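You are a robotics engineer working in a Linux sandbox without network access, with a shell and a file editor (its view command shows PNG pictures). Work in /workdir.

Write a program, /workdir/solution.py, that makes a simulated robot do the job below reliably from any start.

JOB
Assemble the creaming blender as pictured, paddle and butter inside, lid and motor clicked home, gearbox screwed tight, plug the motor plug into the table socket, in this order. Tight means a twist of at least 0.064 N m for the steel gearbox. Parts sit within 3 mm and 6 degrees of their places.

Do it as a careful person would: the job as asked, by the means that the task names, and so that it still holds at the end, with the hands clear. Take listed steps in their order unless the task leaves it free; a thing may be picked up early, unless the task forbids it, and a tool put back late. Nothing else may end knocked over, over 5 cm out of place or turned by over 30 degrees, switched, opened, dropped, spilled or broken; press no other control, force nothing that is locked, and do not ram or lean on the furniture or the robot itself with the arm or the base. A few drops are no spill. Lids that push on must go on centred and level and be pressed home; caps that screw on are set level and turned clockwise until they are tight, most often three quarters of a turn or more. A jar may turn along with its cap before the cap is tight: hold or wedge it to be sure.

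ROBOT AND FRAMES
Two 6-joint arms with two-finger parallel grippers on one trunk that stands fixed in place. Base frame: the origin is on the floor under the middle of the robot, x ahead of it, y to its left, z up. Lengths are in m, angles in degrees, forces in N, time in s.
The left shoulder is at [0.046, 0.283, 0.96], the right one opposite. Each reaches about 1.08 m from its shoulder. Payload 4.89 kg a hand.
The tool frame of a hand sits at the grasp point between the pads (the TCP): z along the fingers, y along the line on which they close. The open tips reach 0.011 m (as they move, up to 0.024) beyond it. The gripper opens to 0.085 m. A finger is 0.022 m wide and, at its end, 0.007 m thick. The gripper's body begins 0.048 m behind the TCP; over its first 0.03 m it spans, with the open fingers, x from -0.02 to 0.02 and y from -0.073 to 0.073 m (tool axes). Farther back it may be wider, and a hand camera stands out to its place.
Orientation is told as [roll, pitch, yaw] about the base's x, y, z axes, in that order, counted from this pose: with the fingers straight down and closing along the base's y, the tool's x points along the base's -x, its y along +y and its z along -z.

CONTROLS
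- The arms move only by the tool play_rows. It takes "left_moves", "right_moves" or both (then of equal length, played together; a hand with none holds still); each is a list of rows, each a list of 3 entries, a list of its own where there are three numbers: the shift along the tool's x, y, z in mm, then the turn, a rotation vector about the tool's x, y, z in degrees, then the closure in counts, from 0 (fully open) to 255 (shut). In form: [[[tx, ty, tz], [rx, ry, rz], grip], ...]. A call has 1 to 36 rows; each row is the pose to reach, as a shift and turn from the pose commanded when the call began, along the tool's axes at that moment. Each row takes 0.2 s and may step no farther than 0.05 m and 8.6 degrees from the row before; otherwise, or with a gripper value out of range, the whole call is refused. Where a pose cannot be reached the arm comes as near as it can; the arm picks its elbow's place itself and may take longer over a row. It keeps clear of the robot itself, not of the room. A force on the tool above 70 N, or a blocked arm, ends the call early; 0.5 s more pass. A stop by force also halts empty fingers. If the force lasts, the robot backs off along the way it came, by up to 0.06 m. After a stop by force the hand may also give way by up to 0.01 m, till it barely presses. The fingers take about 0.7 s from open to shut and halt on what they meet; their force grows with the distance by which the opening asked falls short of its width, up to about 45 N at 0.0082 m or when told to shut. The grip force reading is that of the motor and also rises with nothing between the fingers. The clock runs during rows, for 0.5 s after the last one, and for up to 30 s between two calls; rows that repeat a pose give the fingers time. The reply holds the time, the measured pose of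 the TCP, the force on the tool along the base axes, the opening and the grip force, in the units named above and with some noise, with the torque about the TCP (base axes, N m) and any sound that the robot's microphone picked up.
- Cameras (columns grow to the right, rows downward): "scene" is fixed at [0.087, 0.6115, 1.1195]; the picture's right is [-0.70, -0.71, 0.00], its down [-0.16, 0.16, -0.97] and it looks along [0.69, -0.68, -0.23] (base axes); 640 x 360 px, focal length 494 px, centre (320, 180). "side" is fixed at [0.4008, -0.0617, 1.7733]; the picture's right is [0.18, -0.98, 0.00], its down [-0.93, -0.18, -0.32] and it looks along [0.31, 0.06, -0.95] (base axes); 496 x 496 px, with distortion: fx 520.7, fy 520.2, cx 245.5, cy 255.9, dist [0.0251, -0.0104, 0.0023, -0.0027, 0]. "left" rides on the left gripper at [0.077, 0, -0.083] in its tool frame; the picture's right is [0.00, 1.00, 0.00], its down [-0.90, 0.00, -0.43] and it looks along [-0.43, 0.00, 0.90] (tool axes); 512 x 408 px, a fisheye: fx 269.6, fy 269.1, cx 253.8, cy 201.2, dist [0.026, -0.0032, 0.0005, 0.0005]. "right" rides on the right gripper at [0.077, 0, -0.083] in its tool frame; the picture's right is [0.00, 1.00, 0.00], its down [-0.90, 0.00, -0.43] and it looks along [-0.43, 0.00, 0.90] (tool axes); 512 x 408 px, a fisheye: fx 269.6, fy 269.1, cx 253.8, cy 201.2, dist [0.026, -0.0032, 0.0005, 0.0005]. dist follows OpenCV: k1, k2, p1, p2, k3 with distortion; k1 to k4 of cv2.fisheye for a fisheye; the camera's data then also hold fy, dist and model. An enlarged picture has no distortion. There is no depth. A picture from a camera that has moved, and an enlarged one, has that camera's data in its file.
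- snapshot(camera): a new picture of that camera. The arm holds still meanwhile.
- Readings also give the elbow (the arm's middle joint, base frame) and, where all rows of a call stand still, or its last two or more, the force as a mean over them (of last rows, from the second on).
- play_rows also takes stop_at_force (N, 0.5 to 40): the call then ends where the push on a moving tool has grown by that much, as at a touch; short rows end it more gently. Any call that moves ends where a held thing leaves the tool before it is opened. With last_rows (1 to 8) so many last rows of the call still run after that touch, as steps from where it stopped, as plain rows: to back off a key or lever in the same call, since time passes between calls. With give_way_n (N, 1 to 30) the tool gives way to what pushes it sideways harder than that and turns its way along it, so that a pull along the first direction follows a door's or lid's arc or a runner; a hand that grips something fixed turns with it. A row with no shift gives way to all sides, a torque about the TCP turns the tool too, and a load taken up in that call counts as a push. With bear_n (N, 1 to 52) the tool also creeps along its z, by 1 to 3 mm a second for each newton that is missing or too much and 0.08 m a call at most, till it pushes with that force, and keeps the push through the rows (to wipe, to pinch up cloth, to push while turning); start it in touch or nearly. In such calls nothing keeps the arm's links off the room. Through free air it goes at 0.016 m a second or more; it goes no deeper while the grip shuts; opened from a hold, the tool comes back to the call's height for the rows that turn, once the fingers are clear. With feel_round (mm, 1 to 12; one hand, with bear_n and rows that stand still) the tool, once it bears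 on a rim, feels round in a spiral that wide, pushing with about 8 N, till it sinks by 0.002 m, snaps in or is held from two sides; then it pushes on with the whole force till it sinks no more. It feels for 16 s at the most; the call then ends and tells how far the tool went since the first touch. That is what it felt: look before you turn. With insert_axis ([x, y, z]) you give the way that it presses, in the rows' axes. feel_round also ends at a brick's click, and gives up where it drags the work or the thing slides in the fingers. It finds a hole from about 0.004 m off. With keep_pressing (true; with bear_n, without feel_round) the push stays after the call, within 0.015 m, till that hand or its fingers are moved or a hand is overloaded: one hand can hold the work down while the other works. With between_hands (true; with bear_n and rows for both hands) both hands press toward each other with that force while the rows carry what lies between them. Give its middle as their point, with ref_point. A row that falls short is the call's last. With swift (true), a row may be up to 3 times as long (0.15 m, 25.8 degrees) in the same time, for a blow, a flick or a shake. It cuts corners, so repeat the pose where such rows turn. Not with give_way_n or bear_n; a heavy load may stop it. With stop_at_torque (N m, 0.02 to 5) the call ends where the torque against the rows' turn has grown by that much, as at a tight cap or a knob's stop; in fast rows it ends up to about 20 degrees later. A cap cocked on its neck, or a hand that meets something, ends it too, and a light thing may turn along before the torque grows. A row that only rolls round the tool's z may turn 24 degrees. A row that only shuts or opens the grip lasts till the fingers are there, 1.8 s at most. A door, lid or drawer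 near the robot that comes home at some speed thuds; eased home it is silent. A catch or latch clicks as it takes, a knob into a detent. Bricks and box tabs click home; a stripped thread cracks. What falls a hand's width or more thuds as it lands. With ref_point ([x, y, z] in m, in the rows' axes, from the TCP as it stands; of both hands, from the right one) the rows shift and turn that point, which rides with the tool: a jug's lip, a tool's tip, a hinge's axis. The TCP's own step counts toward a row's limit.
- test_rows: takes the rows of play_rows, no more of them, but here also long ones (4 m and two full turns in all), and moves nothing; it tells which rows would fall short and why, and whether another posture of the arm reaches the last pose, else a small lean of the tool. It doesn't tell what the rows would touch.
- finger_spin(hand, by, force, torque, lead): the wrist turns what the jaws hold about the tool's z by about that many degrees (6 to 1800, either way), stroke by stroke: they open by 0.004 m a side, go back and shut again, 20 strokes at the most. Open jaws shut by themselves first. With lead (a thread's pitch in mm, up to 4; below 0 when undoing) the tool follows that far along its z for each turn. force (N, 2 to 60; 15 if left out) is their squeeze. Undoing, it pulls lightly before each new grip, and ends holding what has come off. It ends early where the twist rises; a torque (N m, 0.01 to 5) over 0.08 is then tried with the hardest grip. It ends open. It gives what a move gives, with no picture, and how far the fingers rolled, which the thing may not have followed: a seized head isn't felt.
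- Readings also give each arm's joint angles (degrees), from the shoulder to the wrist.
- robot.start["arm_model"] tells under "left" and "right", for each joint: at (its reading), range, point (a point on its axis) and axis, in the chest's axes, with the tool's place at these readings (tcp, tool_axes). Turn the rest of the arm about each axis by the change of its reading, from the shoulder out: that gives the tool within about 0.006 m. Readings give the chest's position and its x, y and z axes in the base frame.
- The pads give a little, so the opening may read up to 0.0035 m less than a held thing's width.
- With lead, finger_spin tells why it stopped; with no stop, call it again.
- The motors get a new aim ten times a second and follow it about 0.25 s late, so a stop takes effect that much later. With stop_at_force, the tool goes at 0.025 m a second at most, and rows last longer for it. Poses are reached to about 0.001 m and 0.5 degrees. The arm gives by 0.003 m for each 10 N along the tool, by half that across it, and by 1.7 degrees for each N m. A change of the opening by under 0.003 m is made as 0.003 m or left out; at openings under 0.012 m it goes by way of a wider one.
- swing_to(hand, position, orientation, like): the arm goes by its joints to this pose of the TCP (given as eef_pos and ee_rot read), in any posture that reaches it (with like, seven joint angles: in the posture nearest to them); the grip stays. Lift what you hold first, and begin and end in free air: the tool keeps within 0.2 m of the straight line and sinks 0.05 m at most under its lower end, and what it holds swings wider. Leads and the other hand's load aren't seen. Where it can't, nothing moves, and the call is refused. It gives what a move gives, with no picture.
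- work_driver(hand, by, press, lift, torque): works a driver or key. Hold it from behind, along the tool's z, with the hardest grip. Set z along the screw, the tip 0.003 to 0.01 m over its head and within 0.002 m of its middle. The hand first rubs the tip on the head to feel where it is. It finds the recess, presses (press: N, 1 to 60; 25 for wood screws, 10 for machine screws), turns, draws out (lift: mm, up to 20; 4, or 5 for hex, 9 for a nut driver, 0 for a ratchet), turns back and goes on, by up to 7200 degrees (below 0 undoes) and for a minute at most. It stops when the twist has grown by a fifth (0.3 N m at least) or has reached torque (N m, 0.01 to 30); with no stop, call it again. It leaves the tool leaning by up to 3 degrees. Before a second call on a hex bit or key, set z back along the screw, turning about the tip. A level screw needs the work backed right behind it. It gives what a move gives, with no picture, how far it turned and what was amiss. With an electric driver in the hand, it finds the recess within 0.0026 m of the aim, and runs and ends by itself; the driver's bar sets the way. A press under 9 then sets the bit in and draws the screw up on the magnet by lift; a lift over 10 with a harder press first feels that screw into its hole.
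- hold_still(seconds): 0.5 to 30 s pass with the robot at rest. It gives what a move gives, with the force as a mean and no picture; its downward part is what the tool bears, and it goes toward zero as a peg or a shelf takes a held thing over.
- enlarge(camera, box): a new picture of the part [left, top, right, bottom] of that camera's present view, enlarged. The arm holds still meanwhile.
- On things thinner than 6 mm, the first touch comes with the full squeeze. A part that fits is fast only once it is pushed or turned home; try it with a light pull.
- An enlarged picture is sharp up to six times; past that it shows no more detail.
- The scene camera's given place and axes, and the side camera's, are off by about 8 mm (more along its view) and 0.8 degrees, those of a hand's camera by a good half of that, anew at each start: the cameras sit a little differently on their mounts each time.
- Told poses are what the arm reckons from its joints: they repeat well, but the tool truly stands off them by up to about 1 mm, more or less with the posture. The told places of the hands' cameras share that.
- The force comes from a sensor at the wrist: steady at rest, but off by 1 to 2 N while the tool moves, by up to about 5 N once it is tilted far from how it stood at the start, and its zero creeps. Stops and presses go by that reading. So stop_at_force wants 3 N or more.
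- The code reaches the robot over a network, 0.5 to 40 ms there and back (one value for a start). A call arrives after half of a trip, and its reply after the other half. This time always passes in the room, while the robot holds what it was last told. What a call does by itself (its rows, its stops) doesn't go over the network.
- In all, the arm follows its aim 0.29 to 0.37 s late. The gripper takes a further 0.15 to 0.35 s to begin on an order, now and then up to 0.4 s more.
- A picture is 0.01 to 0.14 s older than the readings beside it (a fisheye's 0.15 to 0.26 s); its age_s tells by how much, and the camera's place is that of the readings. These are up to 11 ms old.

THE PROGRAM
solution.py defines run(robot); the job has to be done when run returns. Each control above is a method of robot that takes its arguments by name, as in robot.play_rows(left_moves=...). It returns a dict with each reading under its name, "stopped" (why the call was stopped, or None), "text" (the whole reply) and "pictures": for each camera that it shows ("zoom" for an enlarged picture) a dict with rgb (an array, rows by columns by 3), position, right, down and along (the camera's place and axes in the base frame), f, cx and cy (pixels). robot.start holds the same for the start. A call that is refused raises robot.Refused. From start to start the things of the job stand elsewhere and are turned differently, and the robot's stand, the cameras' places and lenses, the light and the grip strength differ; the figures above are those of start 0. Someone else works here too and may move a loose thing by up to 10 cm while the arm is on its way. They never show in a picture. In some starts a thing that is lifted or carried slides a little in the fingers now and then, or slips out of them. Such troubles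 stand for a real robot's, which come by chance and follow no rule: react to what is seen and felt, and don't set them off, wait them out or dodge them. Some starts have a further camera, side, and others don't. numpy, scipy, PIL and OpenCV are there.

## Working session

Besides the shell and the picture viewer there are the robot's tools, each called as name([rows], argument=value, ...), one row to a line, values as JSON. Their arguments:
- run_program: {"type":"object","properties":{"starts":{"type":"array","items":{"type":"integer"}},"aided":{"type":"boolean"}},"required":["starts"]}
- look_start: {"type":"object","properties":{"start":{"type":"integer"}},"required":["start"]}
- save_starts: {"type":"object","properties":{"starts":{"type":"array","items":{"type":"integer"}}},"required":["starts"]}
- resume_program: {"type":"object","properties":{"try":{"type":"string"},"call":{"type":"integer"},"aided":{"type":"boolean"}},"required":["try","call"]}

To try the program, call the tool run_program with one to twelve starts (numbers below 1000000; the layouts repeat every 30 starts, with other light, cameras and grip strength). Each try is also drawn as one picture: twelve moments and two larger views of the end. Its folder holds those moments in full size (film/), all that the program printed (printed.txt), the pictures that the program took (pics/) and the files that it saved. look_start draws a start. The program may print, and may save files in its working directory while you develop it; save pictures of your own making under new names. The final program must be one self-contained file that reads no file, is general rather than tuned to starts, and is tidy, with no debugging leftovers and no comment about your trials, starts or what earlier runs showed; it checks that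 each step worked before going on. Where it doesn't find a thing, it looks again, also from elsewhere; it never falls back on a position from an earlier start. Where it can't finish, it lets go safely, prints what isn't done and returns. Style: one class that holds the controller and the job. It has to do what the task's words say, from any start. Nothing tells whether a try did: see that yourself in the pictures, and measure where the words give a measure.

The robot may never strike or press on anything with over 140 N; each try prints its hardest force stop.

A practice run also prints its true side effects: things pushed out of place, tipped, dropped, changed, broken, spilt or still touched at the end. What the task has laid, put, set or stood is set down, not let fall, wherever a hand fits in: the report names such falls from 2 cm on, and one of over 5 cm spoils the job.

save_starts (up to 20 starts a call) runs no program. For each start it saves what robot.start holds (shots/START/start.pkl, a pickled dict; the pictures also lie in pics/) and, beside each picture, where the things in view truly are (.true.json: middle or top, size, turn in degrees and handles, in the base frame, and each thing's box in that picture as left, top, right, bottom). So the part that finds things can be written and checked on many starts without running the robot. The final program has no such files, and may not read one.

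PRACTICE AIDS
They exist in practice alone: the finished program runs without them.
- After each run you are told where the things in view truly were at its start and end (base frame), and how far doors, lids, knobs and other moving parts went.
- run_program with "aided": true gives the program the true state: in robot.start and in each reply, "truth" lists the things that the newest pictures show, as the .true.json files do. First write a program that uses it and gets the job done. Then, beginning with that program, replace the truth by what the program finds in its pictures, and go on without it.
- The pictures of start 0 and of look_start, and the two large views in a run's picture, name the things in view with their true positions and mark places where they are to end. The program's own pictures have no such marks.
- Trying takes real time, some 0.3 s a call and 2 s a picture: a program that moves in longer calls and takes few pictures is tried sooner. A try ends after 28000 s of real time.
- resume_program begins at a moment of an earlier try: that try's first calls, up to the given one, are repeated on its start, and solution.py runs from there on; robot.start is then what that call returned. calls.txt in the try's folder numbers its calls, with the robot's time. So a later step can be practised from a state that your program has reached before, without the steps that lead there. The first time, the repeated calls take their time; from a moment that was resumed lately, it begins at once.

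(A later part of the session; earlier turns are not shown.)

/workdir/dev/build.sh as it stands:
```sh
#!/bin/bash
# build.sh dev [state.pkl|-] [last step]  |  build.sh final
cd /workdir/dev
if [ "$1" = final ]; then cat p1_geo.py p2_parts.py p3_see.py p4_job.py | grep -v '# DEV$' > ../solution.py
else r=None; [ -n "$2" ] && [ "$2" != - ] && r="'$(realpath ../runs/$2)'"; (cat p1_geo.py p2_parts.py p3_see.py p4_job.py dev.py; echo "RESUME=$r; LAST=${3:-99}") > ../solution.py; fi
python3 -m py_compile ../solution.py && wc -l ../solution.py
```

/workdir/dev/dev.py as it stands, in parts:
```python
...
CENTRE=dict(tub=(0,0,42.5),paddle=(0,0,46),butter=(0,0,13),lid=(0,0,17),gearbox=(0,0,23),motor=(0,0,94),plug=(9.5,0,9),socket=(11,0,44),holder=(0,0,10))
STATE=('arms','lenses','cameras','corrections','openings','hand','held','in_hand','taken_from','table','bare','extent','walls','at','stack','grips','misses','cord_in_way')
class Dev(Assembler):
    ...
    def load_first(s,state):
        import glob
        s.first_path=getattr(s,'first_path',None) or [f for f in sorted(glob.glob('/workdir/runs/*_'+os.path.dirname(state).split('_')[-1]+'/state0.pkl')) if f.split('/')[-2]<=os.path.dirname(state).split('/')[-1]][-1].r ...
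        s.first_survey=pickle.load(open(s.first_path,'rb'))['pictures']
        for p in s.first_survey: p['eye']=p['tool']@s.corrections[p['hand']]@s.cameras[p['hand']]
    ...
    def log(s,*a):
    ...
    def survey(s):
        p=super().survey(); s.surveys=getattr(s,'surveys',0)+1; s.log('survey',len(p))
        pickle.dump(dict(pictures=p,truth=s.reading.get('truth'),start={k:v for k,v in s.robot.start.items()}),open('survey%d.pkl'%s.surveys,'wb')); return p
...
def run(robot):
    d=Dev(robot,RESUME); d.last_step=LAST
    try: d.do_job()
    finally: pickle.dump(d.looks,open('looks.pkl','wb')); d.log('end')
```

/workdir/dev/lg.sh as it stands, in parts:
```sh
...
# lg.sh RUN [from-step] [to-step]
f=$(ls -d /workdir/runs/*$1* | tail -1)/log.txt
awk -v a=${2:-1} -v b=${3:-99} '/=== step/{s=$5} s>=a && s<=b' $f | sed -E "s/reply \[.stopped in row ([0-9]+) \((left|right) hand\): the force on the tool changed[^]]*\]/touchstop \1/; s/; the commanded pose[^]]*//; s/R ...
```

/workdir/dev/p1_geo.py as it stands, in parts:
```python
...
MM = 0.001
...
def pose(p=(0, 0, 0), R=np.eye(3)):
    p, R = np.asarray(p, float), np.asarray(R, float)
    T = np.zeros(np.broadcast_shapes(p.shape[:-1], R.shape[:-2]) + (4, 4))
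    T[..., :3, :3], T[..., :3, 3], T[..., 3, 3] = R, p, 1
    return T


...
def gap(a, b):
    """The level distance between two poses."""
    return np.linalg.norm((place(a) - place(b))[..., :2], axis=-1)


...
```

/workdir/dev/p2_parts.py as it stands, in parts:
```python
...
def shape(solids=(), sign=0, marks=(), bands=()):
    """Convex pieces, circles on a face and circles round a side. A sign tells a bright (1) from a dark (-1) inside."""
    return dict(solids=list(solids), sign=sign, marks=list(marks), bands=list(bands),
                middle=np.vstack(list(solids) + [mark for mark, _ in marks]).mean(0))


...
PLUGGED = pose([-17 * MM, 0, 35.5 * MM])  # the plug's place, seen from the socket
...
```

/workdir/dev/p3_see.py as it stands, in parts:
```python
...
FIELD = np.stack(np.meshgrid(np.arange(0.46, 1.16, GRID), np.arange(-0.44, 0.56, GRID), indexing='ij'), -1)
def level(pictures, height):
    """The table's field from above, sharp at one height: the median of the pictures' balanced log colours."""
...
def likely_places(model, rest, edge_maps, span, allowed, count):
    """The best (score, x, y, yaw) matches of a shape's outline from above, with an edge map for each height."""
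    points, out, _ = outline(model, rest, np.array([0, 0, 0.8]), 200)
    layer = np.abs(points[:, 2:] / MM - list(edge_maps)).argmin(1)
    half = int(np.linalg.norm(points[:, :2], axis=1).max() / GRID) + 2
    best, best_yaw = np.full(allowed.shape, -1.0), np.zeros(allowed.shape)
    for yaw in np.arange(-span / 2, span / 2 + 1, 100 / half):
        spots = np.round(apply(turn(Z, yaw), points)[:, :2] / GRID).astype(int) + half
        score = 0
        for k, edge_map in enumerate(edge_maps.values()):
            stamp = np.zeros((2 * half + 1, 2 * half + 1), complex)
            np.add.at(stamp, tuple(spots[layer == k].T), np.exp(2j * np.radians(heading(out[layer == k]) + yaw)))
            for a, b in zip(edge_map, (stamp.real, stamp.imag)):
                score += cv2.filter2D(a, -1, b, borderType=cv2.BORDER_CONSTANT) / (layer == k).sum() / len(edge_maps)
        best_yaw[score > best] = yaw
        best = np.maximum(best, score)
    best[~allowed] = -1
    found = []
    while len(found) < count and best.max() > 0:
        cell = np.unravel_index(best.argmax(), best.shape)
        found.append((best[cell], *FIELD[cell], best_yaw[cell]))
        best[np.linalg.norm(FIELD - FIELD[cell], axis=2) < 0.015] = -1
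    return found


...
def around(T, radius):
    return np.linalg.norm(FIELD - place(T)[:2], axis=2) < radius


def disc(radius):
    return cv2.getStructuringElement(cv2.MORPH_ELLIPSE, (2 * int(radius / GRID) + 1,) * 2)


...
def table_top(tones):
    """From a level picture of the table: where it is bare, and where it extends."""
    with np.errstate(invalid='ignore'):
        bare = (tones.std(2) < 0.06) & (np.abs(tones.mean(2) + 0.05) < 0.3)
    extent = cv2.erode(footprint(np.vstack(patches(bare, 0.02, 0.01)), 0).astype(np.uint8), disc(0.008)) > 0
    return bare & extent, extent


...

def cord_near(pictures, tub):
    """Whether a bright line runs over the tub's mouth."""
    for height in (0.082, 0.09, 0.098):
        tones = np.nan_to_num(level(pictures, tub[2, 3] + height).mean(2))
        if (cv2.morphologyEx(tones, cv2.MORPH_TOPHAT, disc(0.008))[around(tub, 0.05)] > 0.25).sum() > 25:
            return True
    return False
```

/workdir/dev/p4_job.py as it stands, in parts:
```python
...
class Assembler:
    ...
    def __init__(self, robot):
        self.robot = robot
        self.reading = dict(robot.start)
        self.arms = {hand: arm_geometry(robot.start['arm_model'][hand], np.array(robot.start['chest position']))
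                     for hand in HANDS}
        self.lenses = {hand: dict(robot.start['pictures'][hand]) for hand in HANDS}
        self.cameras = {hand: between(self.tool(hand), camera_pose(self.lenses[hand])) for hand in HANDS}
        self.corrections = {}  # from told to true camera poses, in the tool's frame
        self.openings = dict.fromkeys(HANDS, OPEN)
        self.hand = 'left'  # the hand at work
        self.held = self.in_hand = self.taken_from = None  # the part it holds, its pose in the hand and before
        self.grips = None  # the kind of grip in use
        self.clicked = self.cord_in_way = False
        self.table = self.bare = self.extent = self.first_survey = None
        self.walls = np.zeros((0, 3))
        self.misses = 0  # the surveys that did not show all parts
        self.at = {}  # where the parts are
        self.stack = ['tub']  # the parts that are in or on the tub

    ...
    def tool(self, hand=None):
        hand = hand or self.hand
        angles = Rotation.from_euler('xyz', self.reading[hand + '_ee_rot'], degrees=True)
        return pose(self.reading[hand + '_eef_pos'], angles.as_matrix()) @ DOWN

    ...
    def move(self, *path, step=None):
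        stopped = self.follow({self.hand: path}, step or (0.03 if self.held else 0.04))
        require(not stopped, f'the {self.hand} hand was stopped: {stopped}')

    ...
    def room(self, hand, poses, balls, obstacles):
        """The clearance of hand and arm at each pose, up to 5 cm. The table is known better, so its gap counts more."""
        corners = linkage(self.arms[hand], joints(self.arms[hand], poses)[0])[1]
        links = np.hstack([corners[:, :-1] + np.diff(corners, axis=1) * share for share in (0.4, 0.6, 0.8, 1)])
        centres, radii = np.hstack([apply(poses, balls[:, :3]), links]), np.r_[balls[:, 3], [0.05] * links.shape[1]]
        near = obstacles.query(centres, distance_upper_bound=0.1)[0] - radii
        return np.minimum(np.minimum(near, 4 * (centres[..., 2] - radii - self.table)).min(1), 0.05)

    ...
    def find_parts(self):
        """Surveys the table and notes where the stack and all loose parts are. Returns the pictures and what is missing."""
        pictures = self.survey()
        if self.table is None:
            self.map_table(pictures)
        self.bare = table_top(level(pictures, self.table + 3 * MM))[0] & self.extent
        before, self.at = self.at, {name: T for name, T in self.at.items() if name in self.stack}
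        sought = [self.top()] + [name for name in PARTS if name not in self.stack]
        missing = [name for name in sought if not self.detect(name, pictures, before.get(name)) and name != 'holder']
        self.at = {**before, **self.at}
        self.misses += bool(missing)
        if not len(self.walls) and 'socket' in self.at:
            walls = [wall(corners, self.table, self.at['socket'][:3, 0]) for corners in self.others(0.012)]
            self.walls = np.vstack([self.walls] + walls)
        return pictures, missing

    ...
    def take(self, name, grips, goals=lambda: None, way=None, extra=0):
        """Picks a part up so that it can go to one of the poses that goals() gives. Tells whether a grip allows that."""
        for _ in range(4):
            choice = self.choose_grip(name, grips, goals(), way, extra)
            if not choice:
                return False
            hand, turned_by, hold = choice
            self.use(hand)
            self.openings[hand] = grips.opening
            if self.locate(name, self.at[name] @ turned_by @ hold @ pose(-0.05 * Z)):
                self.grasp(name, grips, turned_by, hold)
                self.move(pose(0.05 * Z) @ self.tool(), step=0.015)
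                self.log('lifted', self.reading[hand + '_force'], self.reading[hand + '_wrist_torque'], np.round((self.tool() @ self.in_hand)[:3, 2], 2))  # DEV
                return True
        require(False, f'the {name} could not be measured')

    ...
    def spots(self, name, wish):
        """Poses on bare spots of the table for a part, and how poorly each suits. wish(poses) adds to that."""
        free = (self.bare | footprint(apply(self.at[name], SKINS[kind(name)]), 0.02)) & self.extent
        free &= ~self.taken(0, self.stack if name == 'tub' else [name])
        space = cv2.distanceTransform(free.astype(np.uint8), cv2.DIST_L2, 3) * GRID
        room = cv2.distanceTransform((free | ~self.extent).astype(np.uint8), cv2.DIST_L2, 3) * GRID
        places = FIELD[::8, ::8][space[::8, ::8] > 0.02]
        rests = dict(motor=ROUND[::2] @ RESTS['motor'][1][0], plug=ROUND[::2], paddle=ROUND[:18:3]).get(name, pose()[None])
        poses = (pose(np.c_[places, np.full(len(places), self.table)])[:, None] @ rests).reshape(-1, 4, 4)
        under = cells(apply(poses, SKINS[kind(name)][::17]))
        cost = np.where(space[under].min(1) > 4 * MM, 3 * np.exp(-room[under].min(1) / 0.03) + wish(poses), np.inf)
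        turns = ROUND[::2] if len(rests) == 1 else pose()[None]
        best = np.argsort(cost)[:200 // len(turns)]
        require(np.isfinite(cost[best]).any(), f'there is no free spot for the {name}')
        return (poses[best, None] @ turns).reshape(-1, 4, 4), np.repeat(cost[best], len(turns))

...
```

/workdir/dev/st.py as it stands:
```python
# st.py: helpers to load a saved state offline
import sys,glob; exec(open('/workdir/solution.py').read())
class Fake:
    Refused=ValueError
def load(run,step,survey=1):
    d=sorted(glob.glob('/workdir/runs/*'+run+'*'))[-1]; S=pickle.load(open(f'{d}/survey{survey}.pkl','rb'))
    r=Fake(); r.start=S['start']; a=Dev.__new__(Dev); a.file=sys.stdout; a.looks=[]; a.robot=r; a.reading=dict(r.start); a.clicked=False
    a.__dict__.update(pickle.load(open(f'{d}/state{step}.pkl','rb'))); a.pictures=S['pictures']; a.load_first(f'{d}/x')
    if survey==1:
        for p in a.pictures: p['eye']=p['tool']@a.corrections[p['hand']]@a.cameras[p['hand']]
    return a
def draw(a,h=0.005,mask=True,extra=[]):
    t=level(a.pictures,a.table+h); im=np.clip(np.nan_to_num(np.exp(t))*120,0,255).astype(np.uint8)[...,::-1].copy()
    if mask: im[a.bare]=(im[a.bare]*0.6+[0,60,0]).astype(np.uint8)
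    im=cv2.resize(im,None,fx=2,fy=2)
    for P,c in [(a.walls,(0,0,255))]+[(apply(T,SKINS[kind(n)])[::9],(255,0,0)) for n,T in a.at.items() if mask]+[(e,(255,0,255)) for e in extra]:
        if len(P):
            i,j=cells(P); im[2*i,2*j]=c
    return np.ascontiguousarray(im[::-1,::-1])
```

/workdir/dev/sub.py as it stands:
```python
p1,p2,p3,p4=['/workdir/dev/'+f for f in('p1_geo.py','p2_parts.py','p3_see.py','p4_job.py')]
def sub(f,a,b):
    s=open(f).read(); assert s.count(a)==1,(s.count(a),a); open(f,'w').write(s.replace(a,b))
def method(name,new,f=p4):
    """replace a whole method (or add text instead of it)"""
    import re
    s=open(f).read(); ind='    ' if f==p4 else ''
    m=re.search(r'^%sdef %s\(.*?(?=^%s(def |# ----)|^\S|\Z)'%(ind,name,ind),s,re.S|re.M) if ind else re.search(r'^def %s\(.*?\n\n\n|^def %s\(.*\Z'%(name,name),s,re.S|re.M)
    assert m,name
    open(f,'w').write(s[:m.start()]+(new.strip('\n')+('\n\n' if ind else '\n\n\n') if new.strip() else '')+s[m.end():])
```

```bash
cd /workdir; for d in runs/01[2-8]_*; do grep -H -B3 -E 'DROP|slipped' $d/log.txt | grep -E 'lifted|DROP|slipped|held|touch' | sed -E 's/runs\///; s/\/log.txt//; s/ +/ /g' | cut -c1-130; done; echo; grep -h ' held ' runs/01[2-8]_*/log.txt | awk '{ gsub(/[\[\]]/," "); for(i=1;i<=NF;i++) if($i=="moved"){x=$(i+1);z=$(i+3);r=$(i+5)}; if (x*x+z*z>25 || r*r>36) print }' | sed -E 's/ +/ /g' | cut -c1-120
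```

```text
012_start65-#138 275s reply ['stopped in row 8 (left hand): the held thing left the tool; the commanded pose is now the measured o
012_start65:#138 275s !!! RuntimeError('the lid slipped out of the fingers')
014_start68-#147 295s reply ['stopped in row 6 (left hand): the held thing left the tool; the commanded pose is now the measured o
014_start68:#147 295s DROP motor [0.717 0.084 0.822]
014_start68:#147 295s !!! RuntimeError('the motor slipped out of the fingers')
014_start70-#118 236s reply ['stopped in row 6 (left hand): the held thing left the tool; the commanded pose is now the measured o
014_start70:#118 236s DROP gearbox [0.848 0.248 0.827]
014_start70:#118 236s !!! RuntimeError('the gearbox slipped out of the fingers')
015_start78-#114 212s reply ['heard: thud', 'stopped in row 5 (right hand): the held thing left the tool; the commanded pose is no
015_start78:#114 212s DROP gearbox [0.863 0.072 1.013]
015_start78:#114 212s !!! RuntimeError('the gearbox slipped out of the fingers')
018_start86-#109 232s lifted [0.4, -0.8, -1.7] [0.12, 0.05, -0.03] [ 0. -0. 1.]
018_start86-#110 234s reply ['stopped in row 5 (left hand): the held thing left the tool; the commanded pose is now the measured o
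018_start86:#110 234s DROP gearbox [ 0.789 -0.023 0.899]
018_start86:#110 234s !!! RuntimeError('the gearbox slipped out of the fingers')
018_start86-#165 358s reply ['stopped in row 6 (left hand): the held thing left the tool; the commanded pose is now the measured o
018_start86:#165 358s DROP motor [0.952 0. 0.821]
018_start86:#165 358s !!! RuntimeError('the motor slipped out of the fingers')

#49 104s held butter 1 q 0.21 moved 6.7 -0.9 -3.3 -0.2 3.9 -0.4 ERR 154.2 -163.8 105. tilt 4.0/0
#53 107s held butter 1 q 0.21 moved 6.1 -0.9 -3.1 -0.2 4.6 -0.4 ERR 154.1 -163.4 104.6 tilt 4.7/0
#56 116s held butter 1 q 0.20 moved -4.8 -0.2 -4.3 -0. 2.2 -0.2 ERR 2.6 -5.2 44.2 tilt 2.2/0
#92 186s held butter 1 q 0.53 moved -4.7 -0.8 4.7 -0.1 -4.6 -0.2 ERR -2.1 3.8 -4.2 tilt 4.6/5
#94 187s held butter 1 q 0.67 moved 5.1 0.8 -5.2 0.4 3.5 0.4 ERR -0.8 -1.2 0.9 tilt 3.2/1
#96 189s held butter 1 q 0.53 moved -5.2 -0.9 5. -0.2 -4.9 -0. ERR -2.6 3.4 -3.5 tilt 4.6/4
#132 262s held butter 2 q 0.69 moved -5.1 0.5 9. -0. 0.2 0.3 ERR 3.1 -6.8 -8.6 tilt 0.1/0
#46 96s held butter 1 q 0.20 moved -1. 0.3 -6.7 -0.3 -2.9 0.1 ERR -76.6 -160.5 108.4 tilt 2.4/0
#50 99s held butter 1 q 0.20 moved -1.3 0.5 -5.3 -0. -2. 0.2 ERR -76.2 -159.6 106.4 tilt 2.2/0
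#52 102s held butter 1 q 0.31 moved -4.4 0.2 -5. -0.1 2.9 0.2 ERR 3. 5.7 44.1 tilt 2.8/0
#108 203s held butter 2 q 0.24 moved -2.7 0.3 -4.6 -0.3 -1.3 0.3 ERR 19.3 55.6 102.4 tilt 1.3/0
#111 213s held butter 2 q 0.19 moved 4.8 0.1 6.2 0.2 1.4 -0.2 ERR 2.8 4.6 32.4 tilt 1.4/0
#145 277s held butter 2 q 0.23 moved -2.1 0.4 -5.7 -0.1 -2. -0.1 ERR 18.9 54.7 103.4 tilt 1.8/0
#149 280s held butter 2 q 0.21 moved -3.8 0.5 -3.8 0.2 1.9 -0.1 ERR 19.2 55.8 101.6 tilt 1.6/0
#186 352s held butter 2 q 0.22 moved -3.9 0.2 -4.6 -0.2 -1.5 0.3 ERR 19.1 56.7 101.5 tilt 1.4/0
#189 362s held butter 2 q 0.19 moved 6.9 0.1 3.4 0.1 0.4 0. ERR 2.7 6.5 35.2 tilt 0.4/0
#48 99s held butter 1 q 0.45 moved -1.7 0.4 19.4 0.2 -13.7 0. ERR 110.7 -210.2 82. tilt 13.9/0
#92 176s held butter 1 q 0.45 moved -0.1 0.5 16.5 0.2 -15.7 0.1 ERR 109.2 -210.3 83.9 tilt 15.8/0
#94 178s held butter 1 q 0.40 moved -1.2 -0.1 -0.5 -0.1 6.1 0.1 ERR 110.4 -210.6 101.2 tilt 6.0/0
#98 181s held butter 1 q 0.29 moved 5. -0.2 0.2 -0.1 -0.2 0. ERR 104.7 -211.8 102.1 tilt 0.4/0
#104 190s held butter 1 q 0.27 moved 4.9 -0.2 1.5 -0.2 -5.9 0.1 ERR -1.8 5.2 38.1 tilt 6.0/0
#133 247s reply 'stopped in row 3 (left hand): the held thing left the tool; the commanded pose is now the measured one'
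#138 255s held butter 1 q 0.37 moved 1.8 0.2 13.2 0.1 -19.5 0.1 ERR 107.2 -210.7 87.8 tilt 19.5/0
#140 257s held butter 1 q 0.37 moved -6.7 0.3 -2.4 0.2 4.1 -0.1 ERR 108.3 -203.6 104.2 tilt 3.0/0
#142 295s held butter 1 q 0.60 moved -5. -0.7 10.2 -0. 0.9 0.6 ERR -0.8 -5.1 -9. tilt 0.8/0
#161 328s held butter 2 q 0.71 moved -4.4 1.1 8.1 0.7 -1.6 0.5 ERR -0.6 6.9 -8.4 tilt 1.8/1
#201 399s held gearbox q 0.28 moved -3.7 -0.7 -4.5 -0.2 -0.3 0. ERR 2.3 -1.6 45.9 tilt 0.3/0
#231 459s reply 'heard: thud', 'stopped in row 6 (left hand): the held thing left the tool; the commanded pose is now th
#231 459s !!! RuntimeError('the left hand was stopped: stopped in row 6 (left hand): the held thing left the tool; the c
#237 466s held gearbox q 0.21 moved -9.8 -0. 0.6 -0.1 -1.7 0. ERR -25.2 -51.3 42.4 tilt 1.8/0
#59 131s held butter 1 q 0.29 moved 4.1 -0.8 13.2 -0.3 1. 0.3 ERR 78.4 -188.4 87.3 tilt 1.3/0
#63 134s held butter 1 q 0.28 moved 4.5 -0.8 13.1 -0.4 0.8 0.3 ERR 79.1 -188.5 87.7 tilt 0.8/0
#65 139s held butter 1 q 0.33 moved -4.2 -0.4 -5.4 0.1 1.2 -0.1 ERR -0.5 -5.7 44.6 tilt 1.1/0
#99 209s held butter 1 q 0.62 moved -3.3 0.6 4.8 0.1 1.1 0.1 ERR 2.9 0.4 -5.2 tilt 1.3/0
#118 240s held butter 2 q 0.68 moved -4.3 0.9 9.9 -0.5 -4.7 0.4 ERR 7.1 0.9 -9.7 tilt 5.0/1
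#46 102s held butter 1 q 0.60 moved -3.4 0.4 8. 0.1 1.4 0.2 ERR 4.6 2.3 -7.3 tilt 1.6/0
#101 221s held gearbox q 0.28 moved -7.8 -0.1 4.3 -0.2 7.3 0.2 ERR -199.2 19.1 125.1 tilt 7.4/0
#138 266s held motor q 0.28 moved 3. 0.1 -15.1 -0.1 5.7 0.6 ERR -28.1 4.8 4.6 tilt 5.5/31
#140 273s held motor q 0.32 moved -0.6 -0. -17.1 -0.1 1.4 -0.1 ERR 4.1 -9.9 26.8 tilt 93.4/120
#176 361s held motor q 0.58 moved -3.4 -0.4 11.4 -0.1 21.7 0.6 ERR 1.4 -1. -0.6 tilt 21.6/20
#110 208s held gearbox q 0.31 moved -1.6 -0.1 15. -0.4 32.5 0.5 ERR 6.6 7.6 13.4 tilt 32.4/1
#114 212s reply 'heard: thud', 'stopped in row 5 (right hand): the held thing left the tool; the commanded pose is now t
#131 273s held motor q 0.62 moved 2.2 0.1 12.7 0. 25.8 1.1 ERR 3.2 -0.1 -1.8 tilt 25.5/24
#177 380s held motor q 0.53 moved 6. -0.2 1.8 -0.2 0.1 0.4 ERR 2.7 -0.3 -0.3 tilt 0.2/1
#145 296s held motor q 0.67 moved -5. 0.6 8.9 0.2 21.1 -0.2 ERR 0.9 0.5 1.4 tilt 20.9/21
#139 296s held gearbox q 0.70 moved 0.2 0.5 33.1 0.2 1.8 0. ERR -0.2 -1.1 -0.9 tilt 1.5/1
#140 287s held motor q 0.43 moved -1.9 0.2 8. -0.1 18.9 0.8 ERR 0.7 0.9 0.1 tilt 19.0/18grep: runs/013_start63/log.txt: No such file or directory
```

```bash
cd /workdir; dev/build.sh dev; python3 - <<'E'
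exec(open('/workdir/dev/st.py').read())
out=[]
for r in ('018_start81','018_start83','018_start84','018_start87','015_start77','014_start74'):
    a=load(r,1,1); tones=level(a.pictures,a.table+3*MM)
    th=cv2.morphologyEx(np.nan_to_num(tones.mean(2)),cv2.MORPH_TOPHAT,disc(0.008))
    im=np.clip(np.nan_to_num(np.exp(tones))*120,0,255).astype(np.uint8)[...,::-1].copy()
    im[a.bare]=(im[a.bare]*0.6+[0,60,0]).astype(np.uint8); im[a.bare&(th>0.1)]=(0,0,255)
    out.append(im[::-1,::-1])
cv2.imwrite('/tmp/a.png',np.vstack([np.hstack(out[:3]),np.hstack(out[3:])]))
E
```

```text
1601 ../solution.py
```

View /tmp/a.png

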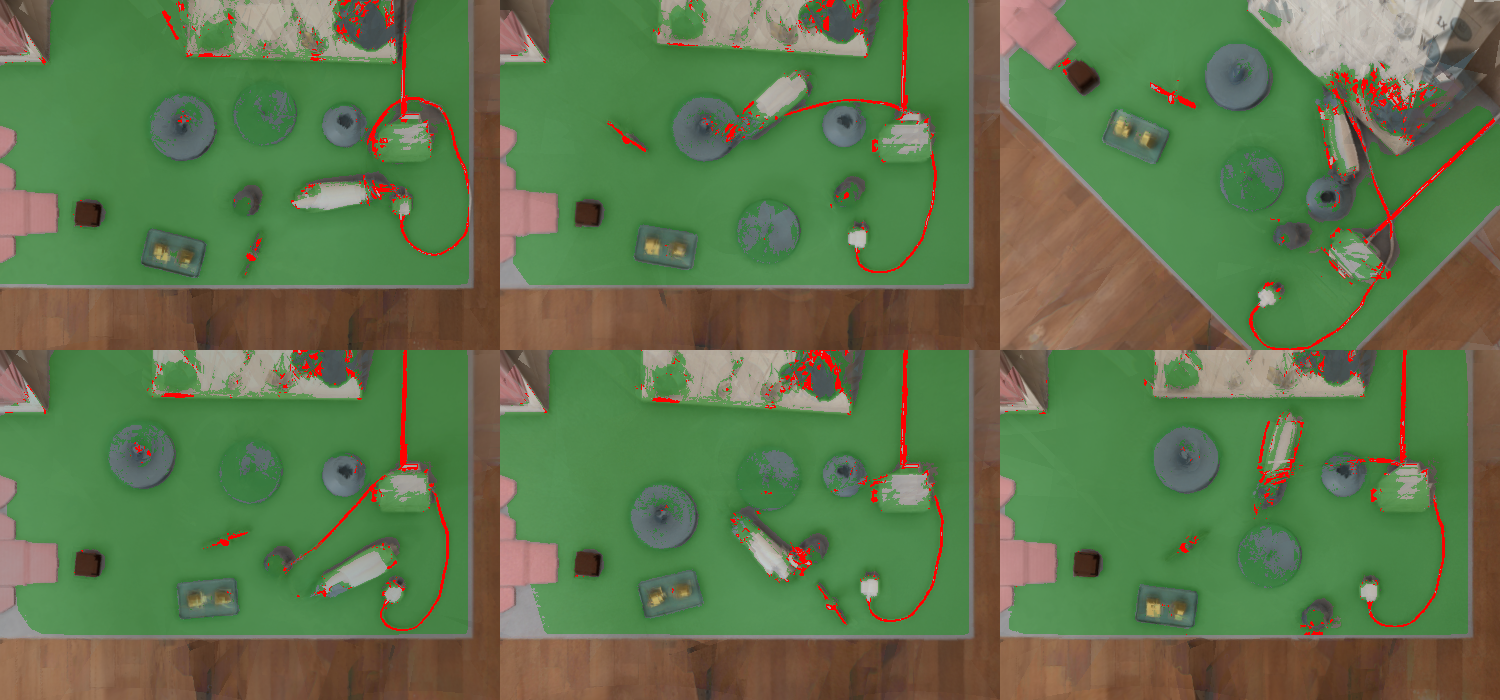

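```bash
cd /workdir; python3 - <<'E'
exec(open('/workdir/dev/sub.py').read())
method('cord_near','''
def bright_lines(tones, contrast):
    """The cells of a level picture through which a cord may run."""
    return cv2.morphologyEx(np.nan_to_num(tones.mean(2)), cv2.MORPH_TOPHAT, disc(0.008)) > contrast


def cord_near(pictures, tub):
    """Whether a cord runs over the tub's mouth."""
    return any(bright_lines(level(pictures, tub[2, 3] + height), 0.25)[around(tub, 0.05)].sum() > 25
               for height in (0.082, 0.09, 0.098))
''',p3)
sub(p4,"""        self.bare = table_top(level(pictures, self.table + 3 * MM))[0] & self.extent
""","""        tones = level(pictures, self.table + 3 * MM)
        self.bare = table_top(tones)[0] & self.extent
        self.cords = cv2.dilate(bright_lines(tones, 0.1).astype(np.uint8), disc(0.008))
""")
sub(p4,"self.table = self.bare = self.extent = self.first_survey = None","self.table = self.extent = self.bare = self.cords = self.first_survey = None")
sub(p4,"""        cost = np.where(space[under].min(1) > 4 * MM, 3 * np.exp(-room[under].min(1) / 0.03) + wish(poses), np.inf)
""","""        cost = 3 * np.exp(-room[under].min(1) / 0.03) + 3 * self.cords[under].max(1) + wish(poses)
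        cost[space[under].min(1) < 4 * MM] = np.inf
""")
sub(p4,"""        found = []
        for foot, allowed""","""        found = []
        if name == 'plug' and last is not None:
            found += [(0, self.at['socket'] @ pose(-out * X) @ PLUGGED, 0) for out in (3 * MM, 12 * MM)]
        for foot, allowed""")
sub(p4,"""                self.move(pose(0.05 * Z) @ self.tool(), step=0.015)
                self.log('lifted'""","""                in_socket = name == 'plug' and gap(self.at[name], self.at['socket'] @ PLUGGED) < 0.02
                in_socket &= self.at[name][2, 3] > self.table + 0.025
                self.move(pose(0.05 * (-self.at['socket'][:3, 0] if in_socket else Z)) @ self.tool(), step=0.015)
                self.log('lifted'""")
sub('/workdir/dev/dev.py',"'misses','cord_in_way')","'misses','cord_in_way','cords')")
sub('/workdir/dev/dev.py',"        s.first_survey=pickle.load","        if getattr(s,'cords',None) is None: s.cords=np.zeros(FIELD.shape[:2],np.uint8)\n        s.first_survey=pickle.load")
E
dev/build.sh dev
```

```text
1613 ../solution.py
```

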